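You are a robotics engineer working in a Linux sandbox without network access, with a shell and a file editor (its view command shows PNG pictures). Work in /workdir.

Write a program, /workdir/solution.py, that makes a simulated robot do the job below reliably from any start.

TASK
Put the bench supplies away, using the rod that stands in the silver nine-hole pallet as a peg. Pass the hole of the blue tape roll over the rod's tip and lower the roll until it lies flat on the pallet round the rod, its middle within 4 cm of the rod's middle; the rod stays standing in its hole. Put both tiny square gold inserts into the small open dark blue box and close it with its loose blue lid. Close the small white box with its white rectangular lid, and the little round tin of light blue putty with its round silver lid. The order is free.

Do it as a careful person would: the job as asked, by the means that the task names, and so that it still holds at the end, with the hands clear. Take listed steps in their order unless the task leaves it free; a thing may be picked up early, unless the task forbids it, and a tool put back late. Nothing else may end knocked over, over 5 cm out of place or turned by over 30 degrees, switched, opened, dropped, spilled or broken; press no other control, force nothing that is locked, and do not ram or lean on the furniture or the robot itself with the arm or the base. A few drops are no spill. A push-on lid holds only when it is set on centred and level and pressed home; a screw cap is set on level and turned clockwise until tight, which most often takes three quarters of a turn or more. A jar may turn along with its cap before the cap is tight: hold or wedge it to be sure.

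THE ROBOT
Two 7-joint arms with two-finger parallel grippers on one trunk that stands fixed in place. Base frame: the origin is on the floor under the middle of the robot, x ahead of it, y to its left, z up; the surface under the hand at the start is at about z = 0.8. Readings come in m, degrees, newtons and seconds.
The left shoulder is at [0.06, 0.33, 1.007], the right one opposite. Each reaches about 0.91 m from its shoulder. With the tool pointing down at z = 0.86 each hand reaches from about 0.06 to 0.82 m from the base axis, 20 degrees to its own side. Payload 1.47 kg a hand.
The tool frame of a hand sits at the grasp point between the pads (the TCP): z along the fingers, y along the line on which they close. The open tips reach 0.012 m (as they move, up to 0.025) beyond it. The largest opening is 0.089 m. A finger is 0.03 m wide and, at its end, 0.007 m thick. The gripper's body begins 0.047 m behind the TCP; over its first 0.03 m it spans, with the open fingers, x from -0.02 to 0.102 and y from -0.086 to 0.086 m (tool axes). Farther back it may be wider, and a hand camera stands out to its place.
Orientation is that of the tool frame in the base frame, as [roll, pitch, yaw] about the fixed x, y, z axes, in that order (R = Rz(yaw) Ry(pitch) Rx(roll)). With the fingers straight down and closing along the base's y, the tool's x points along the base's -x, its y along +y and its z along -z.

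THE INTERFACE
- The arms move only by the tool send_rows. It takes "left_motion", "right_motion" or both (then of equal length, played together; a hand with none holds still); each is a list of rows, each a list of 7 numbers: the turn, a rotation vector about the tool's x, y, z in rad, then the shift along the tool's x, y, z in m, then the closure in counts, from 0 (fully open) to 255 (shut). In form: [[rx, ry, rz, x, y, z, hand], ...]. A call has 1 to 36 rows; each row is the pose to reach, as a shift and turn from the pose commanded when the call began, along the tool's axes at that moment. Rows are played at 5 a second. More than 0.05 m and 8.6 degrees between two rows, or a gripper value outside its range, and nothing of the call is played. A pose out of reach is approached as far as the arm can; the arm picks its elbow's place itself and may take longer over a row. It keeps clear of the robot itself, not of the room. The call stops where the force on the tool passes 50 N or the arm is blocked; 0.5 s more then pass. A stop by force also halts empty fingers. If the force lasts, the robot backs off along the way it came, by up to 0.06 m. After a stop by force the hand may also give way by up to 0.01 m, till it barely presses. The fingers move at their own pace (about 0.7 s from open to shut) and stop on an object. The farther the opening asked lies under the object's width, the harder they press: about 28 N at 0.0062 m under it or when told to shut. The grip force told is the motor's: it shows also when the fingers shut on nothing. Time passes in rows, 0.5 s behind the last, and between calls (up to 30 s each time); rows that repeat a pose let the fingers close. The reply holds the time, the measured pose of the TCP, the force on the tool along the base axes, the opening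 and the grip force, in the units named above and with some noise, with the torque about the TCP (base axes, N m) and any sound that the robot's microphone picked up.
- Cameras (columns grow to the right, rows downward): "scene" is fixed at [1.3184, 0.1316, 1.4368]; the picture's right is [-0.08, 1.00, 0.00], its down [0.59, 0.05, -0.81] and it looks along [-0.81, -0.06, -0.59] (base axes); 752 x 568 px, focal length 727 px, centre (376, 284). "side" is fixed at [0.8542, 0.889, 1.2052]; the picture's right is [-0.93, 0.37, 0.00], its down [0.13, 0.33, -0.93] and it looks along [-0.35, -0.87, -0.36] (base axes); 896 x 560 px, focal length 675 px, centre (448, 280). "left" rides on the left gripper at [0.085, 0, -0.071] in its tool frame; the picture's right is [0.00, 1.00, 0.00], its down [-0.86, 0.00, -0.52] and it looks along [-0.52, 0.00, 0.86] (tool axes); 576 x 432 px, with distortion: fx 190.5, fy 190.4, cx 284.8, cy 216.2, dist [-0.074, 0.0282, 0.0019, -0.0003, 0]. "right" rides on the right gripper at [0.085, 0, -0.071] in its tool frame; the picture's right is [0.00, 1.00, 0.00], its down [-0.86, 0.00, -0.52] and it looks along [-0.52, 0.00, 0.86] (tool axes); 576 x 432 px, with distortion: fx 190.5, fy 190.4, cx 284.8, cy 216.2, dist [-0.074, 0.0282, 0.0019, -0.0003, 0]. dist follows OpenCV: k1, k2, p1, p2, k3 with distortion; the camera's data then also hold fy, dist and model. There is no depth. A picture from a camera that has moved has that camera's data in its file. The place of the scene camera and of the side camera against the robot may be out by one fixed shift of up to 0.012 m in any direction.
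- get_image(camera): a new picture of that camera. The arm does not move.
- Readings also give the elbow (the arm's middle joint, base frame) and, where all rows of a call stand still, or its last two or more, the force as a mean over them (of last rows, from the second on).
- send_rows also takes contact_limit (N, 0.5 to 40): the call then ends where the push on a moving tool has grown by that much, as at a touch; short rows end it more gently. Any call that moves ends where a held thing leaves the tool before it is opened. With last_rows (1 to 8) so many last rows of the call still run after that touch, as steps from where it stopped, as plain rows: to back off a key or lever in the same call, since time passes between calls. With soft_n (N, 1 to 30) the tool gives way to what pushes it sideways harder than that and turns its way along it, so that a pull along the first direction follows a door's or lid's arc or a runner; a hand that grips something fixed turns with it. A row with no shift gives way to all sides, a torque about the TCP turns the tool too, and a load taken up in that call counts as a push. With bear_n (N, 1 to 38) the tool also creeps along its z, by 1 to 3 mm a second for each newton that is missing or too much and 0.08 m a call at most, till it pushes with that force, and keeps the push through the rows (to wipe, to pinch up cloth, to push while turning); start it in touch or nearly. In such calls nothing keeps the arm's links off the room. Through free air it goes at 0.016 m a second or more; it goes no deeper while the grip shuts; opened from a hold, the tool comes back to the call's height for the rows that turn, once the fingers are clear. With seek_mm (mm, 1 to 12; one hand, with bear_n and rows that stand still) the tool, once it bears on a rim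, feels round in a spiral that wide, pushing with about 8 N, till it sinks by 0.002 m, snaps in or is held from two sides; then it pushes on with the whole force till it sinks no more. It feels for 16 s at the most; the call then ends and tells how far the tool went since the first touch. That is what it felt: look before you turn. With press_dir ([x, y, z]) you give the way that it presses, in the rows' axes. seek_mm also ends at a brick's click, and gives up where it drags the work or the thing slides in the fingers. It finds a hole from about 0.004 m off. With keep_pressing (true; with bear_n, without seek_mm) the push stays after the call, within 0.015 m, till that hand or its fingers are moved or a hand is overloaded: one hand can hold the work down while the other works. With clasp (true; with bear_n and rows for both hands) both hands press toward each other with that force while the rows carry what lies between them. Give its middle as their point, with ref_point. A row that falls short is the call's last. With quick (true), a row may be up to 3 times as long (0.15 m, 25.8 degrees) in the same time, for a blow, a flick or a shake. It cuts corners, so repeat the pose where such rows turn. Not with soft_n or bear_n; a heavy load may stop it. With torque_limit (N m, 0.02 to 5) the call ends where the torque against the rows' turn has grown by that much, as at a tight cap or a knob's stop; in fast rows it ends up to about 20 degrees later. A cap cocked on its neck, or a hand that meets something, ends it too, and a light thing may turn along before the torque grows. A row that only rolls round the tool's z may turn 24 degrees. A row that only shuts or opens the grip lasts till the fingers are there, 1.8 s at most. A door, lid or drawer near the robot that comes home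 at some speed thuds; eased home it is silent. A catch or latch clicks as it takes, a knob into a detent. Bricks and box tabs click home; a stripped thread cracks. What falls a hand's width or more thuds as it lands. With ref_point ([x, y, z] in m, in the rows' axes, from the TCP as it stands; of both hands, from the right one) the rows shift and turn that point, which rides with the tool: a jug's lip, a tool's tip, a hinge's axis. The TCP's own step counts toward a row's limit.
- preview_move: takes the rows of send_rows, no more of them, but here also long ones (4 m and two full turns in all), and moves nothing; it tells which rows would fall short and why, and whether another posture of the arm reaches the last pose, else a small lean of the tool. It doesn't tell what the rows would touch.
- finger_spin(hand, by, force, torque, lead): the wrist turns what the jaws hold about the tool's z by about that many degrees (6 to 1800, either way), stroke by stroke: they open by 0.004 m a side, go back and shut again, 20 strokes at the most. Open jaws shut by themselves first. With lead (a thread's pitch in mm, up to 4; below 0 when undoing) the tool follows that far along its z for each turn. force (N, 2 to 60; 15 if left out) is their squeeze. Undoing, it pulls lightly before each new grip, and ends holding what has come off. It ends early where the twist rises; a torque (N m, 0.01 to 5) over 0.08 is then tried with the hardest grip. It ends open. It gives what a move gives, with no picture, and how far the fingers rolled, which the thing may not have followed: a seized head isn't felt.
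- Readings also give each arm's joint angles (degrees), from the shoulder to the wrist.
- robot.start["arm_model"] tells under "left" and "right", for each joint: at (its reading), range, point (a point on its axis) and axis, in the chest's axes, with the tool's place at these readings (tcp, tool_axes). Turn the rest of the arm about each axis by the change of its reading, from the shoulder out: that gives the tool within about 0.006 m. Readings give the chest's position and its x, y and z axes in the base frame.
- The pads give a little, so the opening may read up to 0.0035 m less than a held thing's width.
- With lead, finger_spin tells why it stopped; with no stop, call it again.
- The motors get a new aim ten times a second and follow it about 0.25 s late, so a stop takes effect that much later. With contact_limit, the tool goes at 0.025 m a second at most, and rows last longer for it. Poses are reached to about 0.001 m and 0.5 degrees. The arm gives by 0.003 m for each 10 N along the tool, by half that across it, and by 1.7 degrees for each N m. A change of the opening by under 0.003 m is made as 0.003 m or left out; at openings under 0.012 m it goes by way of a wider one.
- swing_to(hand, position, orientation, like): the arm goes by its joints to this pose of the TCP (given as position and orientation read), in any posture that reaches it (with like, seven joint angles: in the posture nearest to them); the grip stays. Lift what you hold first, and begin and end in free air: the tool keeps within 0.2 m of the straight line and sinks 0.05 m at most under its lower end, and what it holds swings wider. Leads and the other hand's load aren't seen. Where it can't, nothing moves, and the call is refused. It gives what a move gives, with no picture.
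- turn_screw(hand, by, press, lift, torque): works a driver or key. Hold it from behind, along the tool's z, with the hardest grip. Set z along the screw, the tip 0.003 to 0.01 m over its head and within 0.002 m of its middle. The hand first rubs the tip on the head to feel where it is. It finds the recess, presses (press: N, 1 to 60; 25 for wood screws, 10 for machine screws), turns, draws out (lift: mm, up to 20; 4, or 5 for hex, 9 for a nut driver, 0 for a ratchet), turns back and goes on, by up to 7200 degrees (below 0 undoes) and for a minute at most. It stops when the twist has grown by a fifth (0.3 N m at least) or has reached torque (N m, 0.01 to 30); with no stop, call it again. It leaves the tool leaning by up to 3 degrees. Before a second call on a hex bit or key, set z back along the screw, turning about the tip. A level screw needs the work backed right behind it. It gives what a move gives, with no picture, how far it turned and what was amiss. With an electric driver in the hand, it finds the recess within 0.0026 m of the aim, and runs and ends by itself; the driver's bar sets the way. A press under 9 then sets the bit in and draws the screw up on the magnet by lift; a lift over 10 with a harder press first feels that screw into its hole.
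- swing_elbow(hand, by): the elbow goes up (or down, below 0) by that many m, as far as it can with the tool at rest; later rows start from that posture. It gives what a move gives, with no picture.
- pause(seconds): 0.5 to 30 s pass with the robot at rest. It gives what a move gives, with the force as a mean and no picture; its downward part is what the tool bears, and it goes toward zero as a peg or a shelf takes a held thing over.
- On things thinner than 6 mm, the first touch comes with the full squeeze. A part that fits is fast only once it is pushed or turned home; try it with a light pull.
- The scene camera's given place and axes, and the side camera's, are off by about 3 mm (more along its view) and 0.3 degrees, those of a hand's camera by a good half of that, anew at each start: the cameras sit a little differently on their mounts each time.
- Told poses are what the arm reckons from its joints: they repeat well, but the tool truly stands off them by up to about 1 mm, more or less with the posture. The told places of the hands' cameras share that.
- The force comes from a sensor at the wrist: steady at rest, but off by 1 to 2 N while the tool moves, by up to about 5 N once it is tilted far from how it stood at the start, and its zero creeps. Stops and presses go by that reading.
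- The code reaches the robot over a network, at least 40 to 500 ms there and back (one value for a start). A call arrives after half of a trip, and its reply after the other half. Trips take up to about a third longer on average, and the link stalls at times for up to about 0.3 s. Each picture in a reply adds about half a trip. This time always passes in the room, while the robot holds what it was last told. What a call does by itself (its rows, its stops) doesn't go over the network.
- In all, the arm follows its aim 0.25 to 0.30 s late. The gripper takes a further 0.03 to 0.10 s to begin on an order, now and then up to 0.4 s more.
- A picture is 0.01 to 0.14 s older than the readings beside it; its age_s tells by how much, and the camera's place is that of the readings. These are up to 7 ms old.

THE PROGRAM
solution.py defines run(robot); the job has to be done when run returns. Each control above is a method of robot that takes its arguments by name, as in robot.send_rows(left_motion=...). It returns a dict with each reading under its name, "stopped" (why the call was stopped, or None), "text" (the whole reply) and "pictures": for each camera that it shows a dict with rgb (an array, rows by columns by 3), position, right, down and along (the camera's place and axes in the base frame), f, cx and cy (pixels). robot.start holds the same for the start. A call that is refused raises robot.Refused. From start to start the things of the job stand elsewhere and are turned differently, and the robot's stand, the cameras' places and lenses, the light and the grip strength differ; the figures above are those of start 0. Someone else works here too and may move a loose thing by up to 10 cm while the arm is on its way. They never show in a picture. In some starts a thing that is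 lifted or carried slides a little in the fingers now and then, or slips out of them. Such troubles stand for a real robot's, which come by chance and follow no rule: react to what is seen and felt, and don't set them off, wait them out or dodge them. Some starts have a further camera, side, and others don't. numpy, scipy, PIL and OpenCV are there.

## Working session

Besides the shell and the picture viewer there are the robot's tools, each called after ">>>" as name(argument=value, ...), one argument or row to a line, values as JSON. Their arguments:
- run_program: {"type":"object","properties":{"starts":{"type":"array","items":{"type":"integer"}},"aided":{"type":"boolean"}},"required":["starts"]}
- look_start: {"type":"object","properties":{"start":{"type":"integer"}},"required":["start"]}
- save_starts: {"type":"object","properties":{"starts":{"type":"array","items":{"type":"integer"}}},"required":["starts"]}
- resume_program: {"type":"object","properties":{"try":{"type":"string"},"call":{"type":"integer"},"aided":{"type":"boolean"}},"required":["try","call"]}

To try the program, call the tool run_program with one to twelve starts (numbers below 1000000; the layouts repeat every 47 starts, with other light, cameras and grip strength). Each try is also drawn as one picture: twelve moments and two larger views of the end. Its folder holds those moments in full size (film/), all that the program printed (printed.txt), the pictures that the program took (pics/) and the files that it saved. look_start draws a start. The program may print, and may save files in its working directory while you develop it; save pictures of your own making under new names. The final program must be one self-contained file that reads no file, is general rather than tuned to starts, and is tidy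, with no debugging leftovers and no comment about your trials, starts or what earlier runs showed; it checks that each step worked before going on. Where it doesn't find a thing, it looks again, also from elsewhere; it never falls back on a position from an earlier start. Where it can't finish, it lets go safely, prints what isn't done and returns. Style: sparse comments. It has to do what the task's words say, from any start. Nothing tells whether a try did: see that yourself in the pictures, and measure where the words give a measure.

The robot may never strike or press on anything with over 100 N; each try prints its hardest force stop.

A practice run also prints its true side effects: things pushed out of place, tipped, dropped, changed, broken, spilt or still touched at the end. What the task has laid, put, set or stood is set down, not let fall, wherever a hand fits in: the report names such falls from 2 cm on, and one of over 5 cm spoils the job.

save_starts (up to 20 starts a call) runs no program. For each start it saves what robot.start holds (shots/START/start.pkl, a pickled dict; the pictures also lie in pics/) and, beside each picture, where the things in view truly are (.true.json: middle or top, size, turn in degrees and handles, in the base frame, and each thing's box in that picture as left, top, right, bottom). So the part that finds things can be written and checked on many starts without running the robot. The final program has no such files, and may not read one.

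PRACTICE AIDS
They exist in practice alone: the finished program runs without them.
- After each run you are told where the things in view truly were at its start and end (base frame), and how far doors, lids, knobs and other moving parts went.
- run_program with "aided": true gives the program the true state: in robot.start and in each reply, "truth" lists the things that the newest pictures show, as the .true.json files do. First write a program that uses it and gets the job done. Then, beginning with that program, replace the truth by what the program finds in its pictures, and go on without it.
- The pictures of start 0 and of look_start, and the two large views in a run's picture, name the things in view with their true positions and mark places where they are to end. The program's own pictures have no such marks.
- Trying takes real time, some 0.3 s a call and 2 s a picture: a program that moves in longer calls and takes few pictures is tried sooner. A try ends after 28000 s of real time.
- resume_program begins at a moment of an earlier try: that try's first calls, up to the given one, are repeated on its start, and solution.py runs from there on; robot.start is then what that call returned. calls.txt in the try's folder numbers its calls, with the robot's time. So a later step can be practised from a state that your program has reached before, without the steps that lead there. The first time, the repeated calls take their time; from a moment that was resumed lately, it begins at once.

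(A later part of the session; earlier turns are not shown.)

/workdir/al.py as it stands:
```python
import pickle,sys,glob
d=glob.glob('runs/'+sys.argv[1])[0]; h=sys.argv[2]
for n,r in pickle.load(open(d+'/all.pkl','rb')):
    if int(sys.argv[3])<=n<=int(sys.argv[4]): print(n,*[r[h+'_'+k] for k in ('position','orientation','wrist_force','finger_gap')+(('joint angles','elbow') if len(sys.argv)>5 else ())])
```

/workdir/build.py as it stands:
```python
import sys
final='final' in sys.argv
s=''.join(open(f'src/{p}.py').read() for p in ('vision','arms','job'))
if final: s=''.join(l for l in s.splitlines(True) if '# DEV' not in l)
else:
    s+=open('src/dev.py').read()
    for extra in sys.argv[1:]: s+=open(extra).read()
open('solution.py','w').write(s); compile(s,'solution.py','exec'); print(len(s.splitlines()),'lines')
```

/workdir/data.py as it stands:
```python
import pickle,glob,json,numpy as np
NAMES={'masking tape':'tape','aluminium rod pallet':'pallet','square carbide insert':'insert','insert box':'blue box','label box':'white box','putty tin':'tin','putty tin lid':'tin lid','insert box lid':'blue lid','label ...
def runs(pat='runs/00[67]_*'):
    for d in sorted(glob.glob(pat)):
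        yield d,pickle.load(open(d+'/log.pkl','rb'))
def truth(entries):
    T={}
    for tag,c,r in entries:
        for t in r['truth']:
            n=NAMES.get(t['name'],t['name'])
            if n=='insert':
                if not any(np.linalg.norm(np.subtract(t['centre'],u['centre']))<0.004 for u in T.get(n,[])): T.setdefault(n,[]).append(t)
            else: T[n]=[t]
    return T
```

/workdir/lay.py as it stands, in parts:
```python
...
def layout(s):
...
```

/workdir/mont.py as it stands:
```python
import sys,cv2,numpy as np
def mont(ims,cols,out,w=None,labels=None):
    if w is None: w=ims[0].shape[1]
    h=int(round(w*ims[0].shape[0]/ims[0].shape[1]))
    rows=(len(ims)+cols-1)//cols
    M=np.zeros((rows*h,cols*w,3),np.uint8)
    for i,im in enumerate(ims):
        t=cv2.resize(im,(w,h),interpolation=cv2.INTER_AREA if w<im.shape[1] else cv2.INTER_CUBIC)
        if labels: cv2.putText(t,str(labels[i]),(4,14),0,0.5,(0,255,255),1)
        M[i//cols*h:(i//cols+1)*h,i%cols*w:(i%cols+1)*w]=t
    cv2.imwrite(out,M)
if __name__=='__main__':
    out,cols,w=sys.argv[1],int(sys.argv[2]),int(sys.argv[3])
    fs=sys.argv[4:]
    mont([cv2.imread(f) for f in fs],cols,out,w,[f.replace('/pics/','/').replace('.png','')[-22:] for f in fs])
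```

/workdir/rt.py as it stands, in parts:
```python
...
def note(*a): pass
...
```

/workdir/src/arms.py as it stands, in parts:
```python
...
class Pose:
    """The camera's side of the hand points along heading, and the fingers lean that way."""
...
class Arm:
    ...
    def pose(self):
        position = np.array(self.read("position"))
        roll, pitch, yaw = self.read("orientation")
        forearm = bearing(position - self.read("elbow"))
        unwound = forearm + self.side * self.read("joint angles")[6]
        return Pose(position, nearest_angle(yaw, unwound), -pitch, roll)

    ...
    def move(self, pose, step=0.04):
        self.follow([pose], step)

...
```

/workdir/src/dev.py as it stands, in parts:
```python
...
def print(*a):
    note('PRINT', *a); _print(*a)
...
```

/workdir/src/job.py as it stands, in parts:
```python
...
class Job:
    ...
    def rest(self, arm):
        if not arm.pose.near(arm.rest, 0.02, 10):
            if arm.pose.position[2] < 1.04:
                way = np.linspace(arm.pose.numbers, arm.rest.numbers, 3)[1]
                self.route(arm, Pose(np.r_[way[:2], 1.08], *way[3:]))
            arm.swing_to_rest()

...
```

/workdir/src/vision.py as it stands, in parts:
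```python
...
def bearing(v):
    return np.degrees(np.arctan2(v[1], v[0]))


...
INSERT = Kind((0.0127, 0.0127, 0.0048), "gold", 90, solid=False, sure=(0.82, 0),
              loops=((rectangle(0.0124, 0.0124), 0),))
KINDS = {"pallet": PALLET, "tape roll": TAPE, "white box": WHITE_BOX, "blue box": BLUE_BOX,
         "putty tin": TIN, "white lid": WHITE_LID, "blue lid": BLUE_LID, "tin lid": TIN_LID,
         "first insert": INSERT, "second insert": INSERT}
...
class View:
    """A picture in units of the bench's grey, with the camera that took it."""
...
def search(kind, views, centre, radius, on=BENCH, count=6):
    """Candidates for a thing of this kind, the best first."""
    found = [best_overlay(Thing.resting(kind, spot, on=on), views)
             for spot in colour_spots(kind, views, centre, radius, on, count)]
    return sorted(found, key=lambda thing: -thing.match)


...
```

View /workdir/runs/011_start15/film.png

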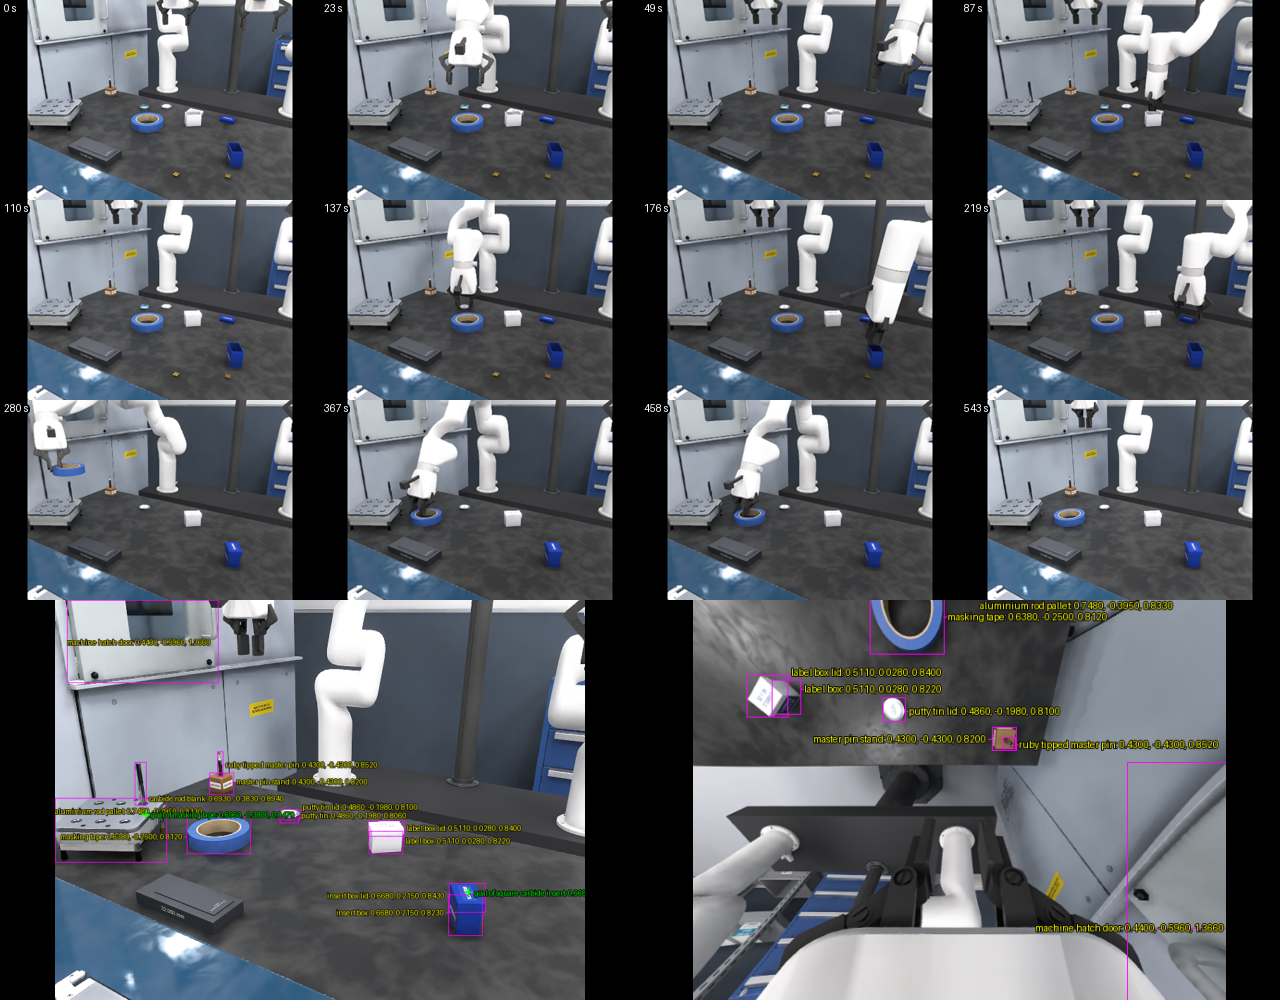

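```bash
cd /workdir && cat lay.py plan_test.py; python3 - <<'E'
import pickle,json,glob,numpy as np
s=pickle.load(open('shots/15/start.pkl','rb'))
m=s['arm_model']['right']
print({k:v for k,v in m.items() if k!='joints'})
for j in m.get('joints',[]): print(j)
for f in glob.glob('shots/15/pics/*.true.json')+glob.glob('shots/11/pics/*.true.json')+glob.glob('shots/5/pics/*.true.json'):
    t=json.load(open(f))
    for x in (t if isinstance(t,list) else t.get('things',[])):
        if 'door' in x['name']: print(f,x)
E
```

```text
from vt import *
def layout(s):
    T={}
    for f in glob.glob(f'shots/{s}/pics/*.true.json'):
        j=json.load(open(f)); j=j if isinstance(j,list) else j.get('things',j)
        for t in j:
            n=NAMES.get(t['name'],t['name'])
            if 'centre' not in t or 'size' not in t: continue
            if not any(np.linalg.norm(np.subtract(t['centre'],u['centre']))<0.004 for u in T.get(n,[])): T.setdefault(n,[]).append(t)
    return T
if __name__=='__main__':
    other={}
    for s in range(31):
        T=layout(s); out=[]
        for a,b in (('tape','pallet'),('insert','blue box'),('blue lid','blue box'),('white lid','white box'),('tin lid','tin')):
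            for t in T.get(a,[]):
                P=[t['centre'],T.get(b,[t])[0]['centre']]
                o=[(max(apart(p,(0.06,0.33*k)) for p in P),min(apart(p,(0.3,-0.33*k)) for p in P),'LR'[k<0]) for k in(1,-1)]
                o=min(o); out.append('%s%2.0f/%2.0f'%(o[2],o[0]*100,o[1]*100))
        st=pickle.load(open(f'shots/{s}/start.pkl','rb'))
        print(s,*out)
        for n in T:
            if n not in K and n!='rod':
                t=T[n][0]
                d=min((apart(t['centre'],u['centre']),m) for m in K if m!='pallet' for u in T.get(m,[]))
                other.setdefault(n,[t['size'],t.get('foot_top_z'),[]])[2].append((round(d[0],2),d[1]))
    for n,v in other.items(): print(n,v[0],v[1],[(float(a),b) for a,b in sorted(v[2])[:3]])
from rt import *
from lay import layout
import time
def make(s):
    T=layout(s); j=Job(Fake(s)); M={'tape':'tape roll','tin':'putty tin'}
    for a in j.arms: a.readings[a.name+'_position']=a.rest.position
    for n,ts in T.items():
        for i,t in enumerate(ts):
            m=('first insert','second insert')[i] if n=='insert' else M.get(n,n)
            if m in KINDS: j.things[m]=Thing.resting(KINDS[m],t['centre'],t['yaw'])
    p=j.things['pallet']; j.things['pallet']=replace(p,middle=p.middle+p.axes@[0,0.005,0]); j.rod_hole=HOLES[0]
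    return j
def plans(j):
    P=lambda f,*t:(lambda a,h:f(*[j.things[x] for x in t],*([j.rods[0]] if f is tape_options else []),a,h))
    return [(n,LIDS[n][0],P(lid_options,LIDS[n][0])) for n in LIDS]+[(n,'blue box',P(insert_options,'blue box')) for n in('first insert','second insert')]+[('tape roll','pallet',P(tape_options,'pallet'))]
if __name__=='__main__':
  for s in range(31):
    j=make(s); o=[]; t0=time.time()
    for n,t,pl in plans(j):
        if n not in j.things or t not in j.things: o.append('?'); continue
        g=j.choose_grasp(n,t,pl)
        if not g: o.append('NONE '+n); continue
        a,h,p=g; c,q=j.cheapest(a,pl(a,h.held),h.width+RELEASE,j.obstacles(n,t))
        r=min(clearance(p.to_room(gripper_points(round(h.opening,3))),j.obstacles(n)),clearance(q.to_room(gripper_points(round(h.width+RELEASE,3))),j.obstacles(n,t)))
        o.append('%s%d/%d'%(a.name[0],p.lean+.5,q.lean+.5)+(' r%d'%(r*1000) if r<0.012 else ''))
    print(s,'%.0fs'%(time.time()-t0),*o,sep=' | ')
{'at': [55.28, -18.26, -16.66, 105.77, -5.1, 91.86, -140.68], 'range': [[-175.0, 175.0], [-116.0, 118.0], [-175.0, 175.0], [-3.0, 181.0], [-175.0, 175.0], [-95.0, 178.0], [-175.0, 175.0]], 'point': [[0.06, -0.33, 0.0], [0.06, -0.33, 0.0], [0.0077, -0.4055, 0.2782], [0.0473, -0.3748, 0.294], [0.3149, -0.165, 0.3817], [0.3149, -0.165, 0.3817], [0.3736, -0.117, 0.2846]], 'axis': [[0.0, 0.0, 1.0], [-0.8219, 0.5696, 0.0], [-0.1785, -0.2575, 0.9496], [-0.6324, 0.7694, 0.0898], [0.7739, 0.6325, 0.0309], [-0.6328, 0.7743, 0.001], [-0.0018, -0.0002, -1.0]], 'slides': [False, False, False, False, False, False, False], 'tcp': [0.3733, -0.117, 0.1348], 'tool_axes': [[-1.0, 0.001, 0.0018], [0.001, 1.0, -0.0002], [-0.0018, -0.0002, -1.0]]}
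shots/5/pics/000_side.true.json {'name': 'machine hatch door', 'centre': [0.44, -0.595, 1.366], 'handles': [[0.288, -0.546, 1.23]], 'moves': 'slides', 'axis': [-1.0, 0.0, 0.0], 'now': 0.0, 'shut_open': [0.0, 0.37], 'box': [0, 0, 123, 140]}
shots/5/pics/000_scene.true.json {'name': 'machine hatch door', 'centre': [0.44, -0.595, 1.366], 'handles': [[0.288, -0.546, 1.23]], 'moves': 'slides', 'axis': [-1.0, 0.0, 0.0], 'now': 0.0, 'shut_open': [0.0, 0.37]}
shots/5/pics/000_right.true.json {'name': 'machine hatch door', 'centre': [0.44, -0.595, 1.366], 'handles': [[0.288, -0.546, 1.23]], 'moves': 'slides', 'axis': [-1.0, 0.0, 0.0], 'now': 0.0, 'shut_open': [0.0, 0.37], 'box': [-132, 120, 227, 529]}
shots/5/pics/000_left.true.json {'name': 'machine hatch door', 'centre': [0.44, -0.595, 1.366], 'handles': [[0.288, -0.546, 1.23]], 'moves': 'slides', 'axis': [-1.0, 0.0, 0.0], 'now': 0.0, 'shut_open': [0.0, 0.37]}
```

View /workdir/runs/011_start11/film/10_391s.png

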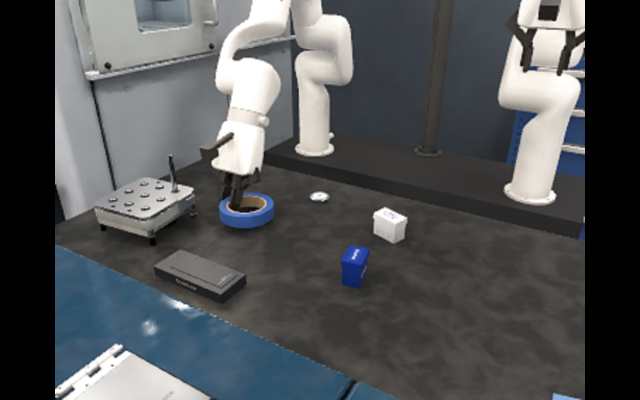

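```bash
cd /workdir && sed -n '52,60p' runs/011_start5/calls.txt | cut -c1-300; mkdir -p exp; cat > exp/pos.py <<'E'

def _run(robot):
    job = Job(robot); arm = job.arms[1]
    job.rest(job.arms[0]); job.rest(arm)
    out = []
    for P in (Pose(np.array([0.62, 0.12, 1.0]), 20, 0), Pose(np.array([0.75, 0.2, 0.98]), -10, 24)):
        arm.move(P)
        R = P.axes; cmd = np.zeros(3)
        def go(to, n=1, **kw):
            nonlocal cmd
            to = np.array(to) * 1e-3
            rows = [[0, 0, 0, *((to - cmd) * (k + 1) / n @ R), 0] for k in range(n)]
            arm.readings.update(robot.send_rows(left_motion=rows, **kw)); cmd = to
            a = arm.pose
            out.append((to, a.position - P.position - to))
            note('go', to * 1000, n, list(kw), 'err', np.round((a.position - P.position - to) * 1000, 1).tolist().__repr__(), np.round([a.heading - P.heading, a.lean - P.lean], 1).tolist().__repr__())
        for _ in range(2):
            go((-45, 0, 0), 2); go((0, 0, 0), 2); go((0, 0, 0)); go((0, 0, -15), 3, contact_limit=3); go((0, 0, -20), 5, contact_limit=3); go((0, 0, -21), 1, contact_limit=3); go((0, 0, -22), 1, contact_limit=3)
            go((0.3, 0, -22)); go((0.6, 0, -22)); go((0.9, 0, -22)); go((0.9, 0.3, -22)); go((0.9, 0.6, -22)); go((0.9, 0.6, -24), 2, contact_limit=3)
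            arm.readings.update(robot.pause(seconds=1)); note('pause', np.round((arm.pose.position - P.position - cmd) * 1000, 1).tolist().__repr__())
        go((0, 0, 0))
E
python3 build.py exp/pos.py
```

```text
52 88.9 s pause
53 89.0 s get_image
54 90.0 s send_rows
55 91.4 s send_rows
56 94.0 s send_rows
57 111.2 s send_rows
58 111.9 s send_rows
59 113.5 s send_rows
60 114.5 s send_rows
1367 lines
```

>>> run_program(
  starts=[10],
  aided=true,
)

```text
start 10: the program ran to its end; ended at 72 s after 62 calls; force stops 0; side effects: none; picture: runs/012_start10/film.png
truly, at the start (base frame, m): masking tape middle [0.515, -0.443, 0.812], turned 25.0 degrees; aluminium rod pallet middle [0.245, -0.64, 0.833], turned -15.0 degrees; square carbide insert middle [0.759, -0.474, 0.802], turned -149.0 degrees; insert box middle [0.564, -0.269, 0.823], turned 63.0 degrees; square carbide insert middle [0.612, -0.38, 0.802], turned 125.0 degrees; label box middle [0.677, -0.366, 0.822], turned 48.0 degrees; putty tin middle [0.441, -0.359, 0.806], turned -94.0 degrees; insert box lid middle [0.528, -0.136, 0.806], turned 135.0 degrees; felt oiling block middle [0.629, -0.064, 0.812], turned 150.0 degrees; putty tin lid middle [0.344, -0.32, 0.803], turned 135.0 degrees; label box lid middle [0.436, -0.228, 0.806], turned 135.0 degrees; rubber stamp middle [0.742, 0.035, 0.839], turned -145.0 degrees; carbide rod blank middle [0.198, -0.67, 0.894], turned -15.0 degrees
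truly, at the end (base frame, m): masking tape middle [0.515, -0.443, 0.812], turned 25.0 degrees; aluminium rod pallet middle [0.245, -0.64, 0.833], turned -15.0 degrees; square carbide insert middle [0.759, -0.474, 0.802], turned -149.0 degrees; insert box middle [0.564, -0.269, 0.823], turned 63.0 degrees; square carbide insert middle [0.612, -0.38, 0.802], turned 125.0 degrees; label box middle [0.677, -0.366, 0.822], turned 48.0 degrees; putty tin middle [0.441, -0.359, 0.806], turned -94.0 degrees; ink pad lid middle [0.843, 0.115, 0.803], turned to 180.0 degrees (shut 0.0, open 180.0); rubber stamp middle [0.742, 0.035, 0.839], turned -145.0 degrees; ink pad middle [0.894, 0.166, 0.807], turned 135.0 degrees; felt oiling block middle [0.629, -0.064, 0.812], turned 150.0 degrees; putty tin lid middle [0.344, -0.32, 0.803], turned 135.0 degrees; label box lid middle [0.436, -0.228, 0.806], turned 135.0 degrees; bench brush middle [0.858, -0.155, 0.822], turned 155.0 degrees; insert box lid middle [0.528, -0.136, 0.806], turned 135.0 degrees; marker pen middle [0.983, -0.078, 0.809], turned 147.0 degrees
truly, parts that move: ink pad lid turns from 0 (shut) to 180 (open) degrees: 180 at the start, 180 to 180 on the way, 180 at the end
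```

```bash
cd /workdir && cut -c11-120 runs/012_start10/notes.txt | sed -E "s/\.0000/0/g; s/contact_limit/c/"
```

```text
go [-45.0 0 0] 2 [] err [0.1, 1.1, -1.9] [0.2, -0.2]
go [0 0 0] 2 [] err [0.9, 1.1, -1.6] [0.2, -0.2]
go [0 0 0] 1 [] err [0.7, 1.1, -1.9] [0.2, -0.2]
go [0 0 -15.0] 3 [c] err [0.4, 1.0, -1.9] [0.2, -0.2]
go [0 0 -20.0] 5 [c] err [0.6, 1.0, -1.4] [0.2, -0.2]
go [0 0 -21.0] 1 [c] err [0.6, 0.8, -1.3] [0.2, -0.2]
go [0 0 -22.0] 1 [c] err [0.6, 0.7, -1.5] [0.2, -0.2]
go [.3000 0 -22.0] 1 [] err [0.3, 0.7, -1.5] [0.2, -0.2]
go [.6000 0 -22.0] 1 [] err [0.0, 0.7, -1.5] [0.2, -0.2]
go [.9000 0 -22.0] 1 [] err [0.4, 1.3, -1.3] [0.2, -0.2]
go [.9000 .3000 -22.0] 1 [] err [0.4, 0.9, -1.3] [0.2, -0.2]
go [.9000 .6000 -22.0] 1 [] err [0.3, 1.6, -1.3] [0.2, -0.2]
go [.9000 .6000 -24.0] 2 [c] err [0.4, 1.5, -1.3] [0.2, -0.2]
pause [0.4, 1.5, -1.1]
go [-45.0 0 0] 2 [] err [0.5, 1.1, -1.1] [0.2, -0.1]
go [0 0 0] 2 [] err [0.3, 1.3, -1.1] [0.2, -0.2]
go [0 0 0] 1 [] err [-0.1, 1.7, -1.5] [0.2, -0.2]
go [0 0 -15.0] 3 [c] err [0.0, 1.2, -1.5] [0.2, -0.2]
go [0 0 -20.0] 5 [c] err [0.6, 1.0, -1.6] [0.2, -0.2]
go [0 0 -21.0] 1 [c] err [0.6, 1.2, -1.7] [0.2, -0.2]
go [0 0 -22.0] 1 [c] err [0.6, 1.2, -0.8] [0.2, -0.2]
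go [.3000 0 -22.0] 1 [] err [0.3, 1.2, -0.8] [0.2, -0.2]
go [.6000 0 -22.0] 1 [] err [0.0, 1.2, -0.8] [0.2, -0.2]
go [.9000 0 -22.0] 1 [] err [0.8, 1.6, -2.0] [0.2, -0.2]
go [.9000 .3000 -22.0] 1 [] err [0.7, 1.2, -1.9] [0.2, -0.2]
go [.9000 .6000 -22.0] 1 [] err [0.7, 0.9, -1.9] [0.2, -0.2]
go [.9000 .6000 -24.0] 2 [c] err [0.5, 1.1, -1.1] [0.2, -0.2]
pause [0.5, 1.0, -1.2]
go [0 0 0] 1 [] err [-0.1, 0.8, -1.8] [0.2, -0.1]
go [-45.0 0 0] 2 [] err [0.3, 0.6, 0.5] [0.2, 0.0]
go [0 0 0] 2 [] err [0.5, 1.0, -0.1] [0.2, -0.1]
go [0 0 0] 1 [] err [0.3, 0.9, -0.2] [0.2, 0.0]
go [0 0 -15.0] 3 [c] err [0.6, 0.7, -0.1] [0.2, -0.1]
go [0 0 -20.0] 5 [c] err [0.5, 0.9, 0.2] [0.2, -0.1]
go [0 0 -21.0] 1 [c] err [0.4, 0.8, -0.2] [0.2, -0.1]
go [0 0 -22.0] 1 [c] err [0.7, -0.2, -0.3] [0.2, -0.1]
go [.3000 0 -22.0] 1 [] err [0.4, -0.1, -0.1] [0.2, -0.1]
go [.6000 0 -22.0] 1 [] err [0.1, -0.1, -0.1] [0.2, -0.1]
go [.9000 0 -22.0] 1 [] err [1.0, 0.4, -0.3] [0.2, -0.1]
go [.9000 .3000 -22.0] 1 [] err [0.9, -0.0, -0.2] [0.2, -0.1]
go [.9000 .6000 -22.0] 1 [] err [0.5, 0.7, -0.3] [0.2, -0.1]
go [.9000 .6000 -24.0] 2 [c] err [0.5, 0.8, -0.2] [0.2, -0.1]
pause [0.5, 0.8, -0.1]
go [-45.0 0 0] 2 [] err [0.7, 0.3, 0.9] [0.2, 0.0]
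go [0 0 0] 2 [] err [0.4, 0.5, 0.4] [0.2, -0.1]
go [0 0 0] 1 [] err [0.3, 0.4, 0.1] [0.2, 0.0]
go [0 0 -15.0] 3 [c] err [1.1, 0.4, 0.3] [0.2, -0.1]
go [0 0 -20.0] 5 [c] err [0.9, 0.3, -0.1] [0.2, -0.1]
go [0 0 -21.0] 1 [c] err [0.9, 0.3, -0.0] [0.2, -0.1]
go [0 0 -22.0] 1 [c] err [0.9, 0.3, 0.6] [0.2, -0.1]
go [.3000 0 -22.0] 1 [] err [0.5, 0.3, 0.7] [0.2, -0.1]
go [.6000 0 -22.0] 1 [] err [0.3, 0.3, 0.6] [0.2, -0.1]
go [.9000 0 -22.0] 1 [] err [0.8, 0.8, 0.8] [0.2, -0.1]
go [.9000 .3000 -22.0] 1 [] err [0.7, 0.4, 0.8] [0.2, -0.1]
go [.9000 .6000 -22.0] 1 [] err [0.7, 0.1, 0.8] [0.2, -0.1]
go [.9000 .6000 -24.0] 2 [c] err [1.0, 0.3, 0.3] [0.2, -0.1]
pause [1.0, 0.3, 0.5]
go [0 0 0] 1 [] err [1.5, 1.1, 1.0] [0.2, 0.0]
end cpu .1620 elbow -.3271
```

```bash
cd /workdir && python3 al.py 011_start15 right 193 200; grep -E '^(19[5-9]|20[0-9]) ' runs/011_start15/notes.txt | sed -E "s/'hardest[^,]*, 'stops so far': [0-9]+//" | grep -v '{}  {}' | cut -c1-300; python3 rt.py 011_start15 196 209
```

```text
193 [0.6287, -0.2969, 0.8284] [179.8, -24.4, 0.1] [-0.6, 0.4, 1.5] 0.0365
194 [0.6286, -0.2977, 0.834] [179.9, -23.8, 0.0] [-0.5, 0.7, 1.0] 0.0365
195 [0.6285, -0.2978, 0.8339] [179.8, -23.7, 0.1] [-0.4, 0.5, 1.3] 0.0213
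196 [0.6342, -0.309, 0.9481] [-179.9, -24.0, 4.3] [-0.2, 0.6, 0.9] 0.0
197 [0.6333, -0.3086, 0.9776] [-179.9, -24.0, 4.3] [-0.6, 0.7, 0.9] 0.0
198 [0.5815, -0.27, 0.9447] [-180.0, -20.1, 6.5] [-0.2, 0.7, 1.3] 0.0887
199 [0.5814, -0.27, 0.9443] [179.9, -20.1, 6.5] [-0.4, 0.4, 1.1] 0.0887
195 339.0   >> send_rows {}  {'hardest press of base, trunk or arm so far': '36 N', 'stops so far': 2}
195 339.0    gap .0213 mount [-.0004 .0003 -.0018 .0022 -.0032 -.0026]
196 340.7   >> send_rows {} stopped in row 4 (right hand): the held thing left the tool; the commanded pose is now the measured one {'hardest press of base, trunk or arm so far': '36 N', 'stops so far': 2}
196 340.7 PRINT tape roll: it slipped from the fingers
197 341.6   >> send_rows {}  {'hardest press of base, trunk or arm so far': '36 N', 'stops so far': 2}
198 342.9   >> send_rows {}  {'hardest press of base, trunk or arm so far': '36 N', 'stops so far': 2}
199 344.1   >> pause {}  {'hardest press of base, trunk or arm so far': '36 N', 'stops so far': 2}
201 347.0   >> send_rows {}  {'hardest press of base, trunk or arm so far': '36 N', 'stops so far': 2}
202 348.2   >> pause {}  {'hardest press of base, trunk or arm so far': '36 N', 'stops so far': 2}
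204 352.5   >> send_rows {}  {'hardest press of base, trunk or arm so far': '36 N', 'stops so far': 2}
205 353.7   >> pause {}  {'hardest press of base, trunk or arm so far': '36 N', 'stops so far': 2}
206 353.7 refound tape roll [.6404 -.2625 .8131] .9980
207 357.3   >> send_rows {}  {'hardest press of base, trunk or arm so far': '36 N', 'stops so far': 2}
208 358.5   >> pause {}  {'hardest press of base, trunk or arm so far': '36 N', 'stops so far': 2}
209 358.5 grasp tape roll right [.6354 -.3087 .8339 .0000 24.0] .0208 [-.0043 -.0455 .0216]
```

```bash
cd /workdir && cat > t10.py <<'E'
from rt import *
from lay import layout
for s in range(31):
    T=layout(s); st=pickle.load(open(f'shots/{s}/start.pkl','rb'))
    V=[View(p,None if c in('scene','side') else np.zeros(6)) for c,p in st['pictures'].items()]
    g=[x.middle for k in KINDS.values() if k is not INSERT for x in search(k,V,(0.45,0),0.75,count=3)[:1]]
    tr=[T[n][0]['centre'] for n in ('pallet','tape','white box','blue box','tin','white lid','blue lid','tin lid') if n in T]
    w=[t['centre'][1]-.166 for t in T.get('master pin stand',[])]
    print(s,'b %.0f true %.0f'%(bearing(np.median(g,0)),bearing(np.median(tr,0))),'wall',np.round(w,3).tolist(),'pallet',T['pallet'][0]['centre'][:2],'ymin',min(t[1] for t in tr), end=' | ' if s%2==0 else '\n')
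E
python3 t10.py
```

```text
0 b 16 true 16 wall [] pallet [0.551, -0.108] ymin -0.158 | 1 b 13 true 12 wall [] pallet [0.432, -0.284] ymin -0.284
2 b 4 true 4 wall [-0.596] pallet [0.766, -0.182] ymin -0.228 | 3 b 30 true 32 wall [-0.546] pallet [0.483, -0.135] ymin -0.135
4 b 18 true 9 wall [] pallet [0.584, -0.436] ymin -0.436 | 5 b 14 true 20 wall [-0.596] pallet [0.567, -0.152] ymin -0.152
6 b 4 true 4 wall [-0.596] pallet [0.486, -0.206] ymin -0.289 | 7 b 10 true 10 wall [-0.596] pallet [0.527, -0.267] ymin -0.267
8 b 14 true 14 wall [-0.596] pallet [0.427, -0.203] ymin -0.222 | 9 b 21 true 21 wall [] pallet [0.526, -0.051] ymin -0.067
10 b -36 true -35 wall [] pallet [0.245, -0.64] ymin -0.64 | 11 b -2 true -1 wall [-0.546] pallet [0.741, -0.311] ymin -0.311
12 b 10 true 10 wall [] pallet [0.743, -0.311] ymin -0.311 | 13 b 6 true -2 wall [-0.596] pallet [0.685, -0.39] ymin -0.39
14 b 10 true 10 wall [] pallet [0.617, -0.307] ymin -0.307 | 15 b 2 true -6 wall [] pallet [0.748, -0.395] ymin -0.395
16 b 16 true 12 wall [-0.546] pallet [0.721, -0.174] ymin -0.174 | 17 b 4 true 5 wall [] pallet [0.694, -0.184] ymin -0.184
18 b -2 true -2 wall [-0.646] pallet [0.611, -0.303] ymin -0.303 | 19 b 4 true 4 wall [] pallet [0.591, -0.234] ymin -0.234
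20 b 11 true 13 wall [-0.596] pallet [0.612, -0.289] ymin -0.289 | 21 b 5 true 5 wall [] pallet [0.63, -0.238] ymin -0.238
22 b 16 true 16 wall [] pallet [0.532, -0.246] ymin -0.246 | 23 b 8 true 8 wall [-0.646] pallet [0.725, 0.01] ymin -0.219
24 b 21 true 10 wall [-0.546] pallet [0.643, -0.351] ymin -0.351 | 25 b 18 true 18 wall [-0.546] pallet [0.477, -0.088] ymin -0.088
26 b -6 true -6 wall [-0.646] pallet [0.401, -0.32] ymin -0.32 | 27 b 17 true 17 wall [-0.546] pallet [0.453, -0.064] ymin -0.097
28 b 24 true 24 wall [] pallet [0.465, -0.07] ymin -0.081 | 29 b 6 true 6 wall [] pallet [0.537, -0.245] ymin -0.245
30 b -34 true -34 wall [] pallet [0.258, -0.651] ymin -0.651 | 
```

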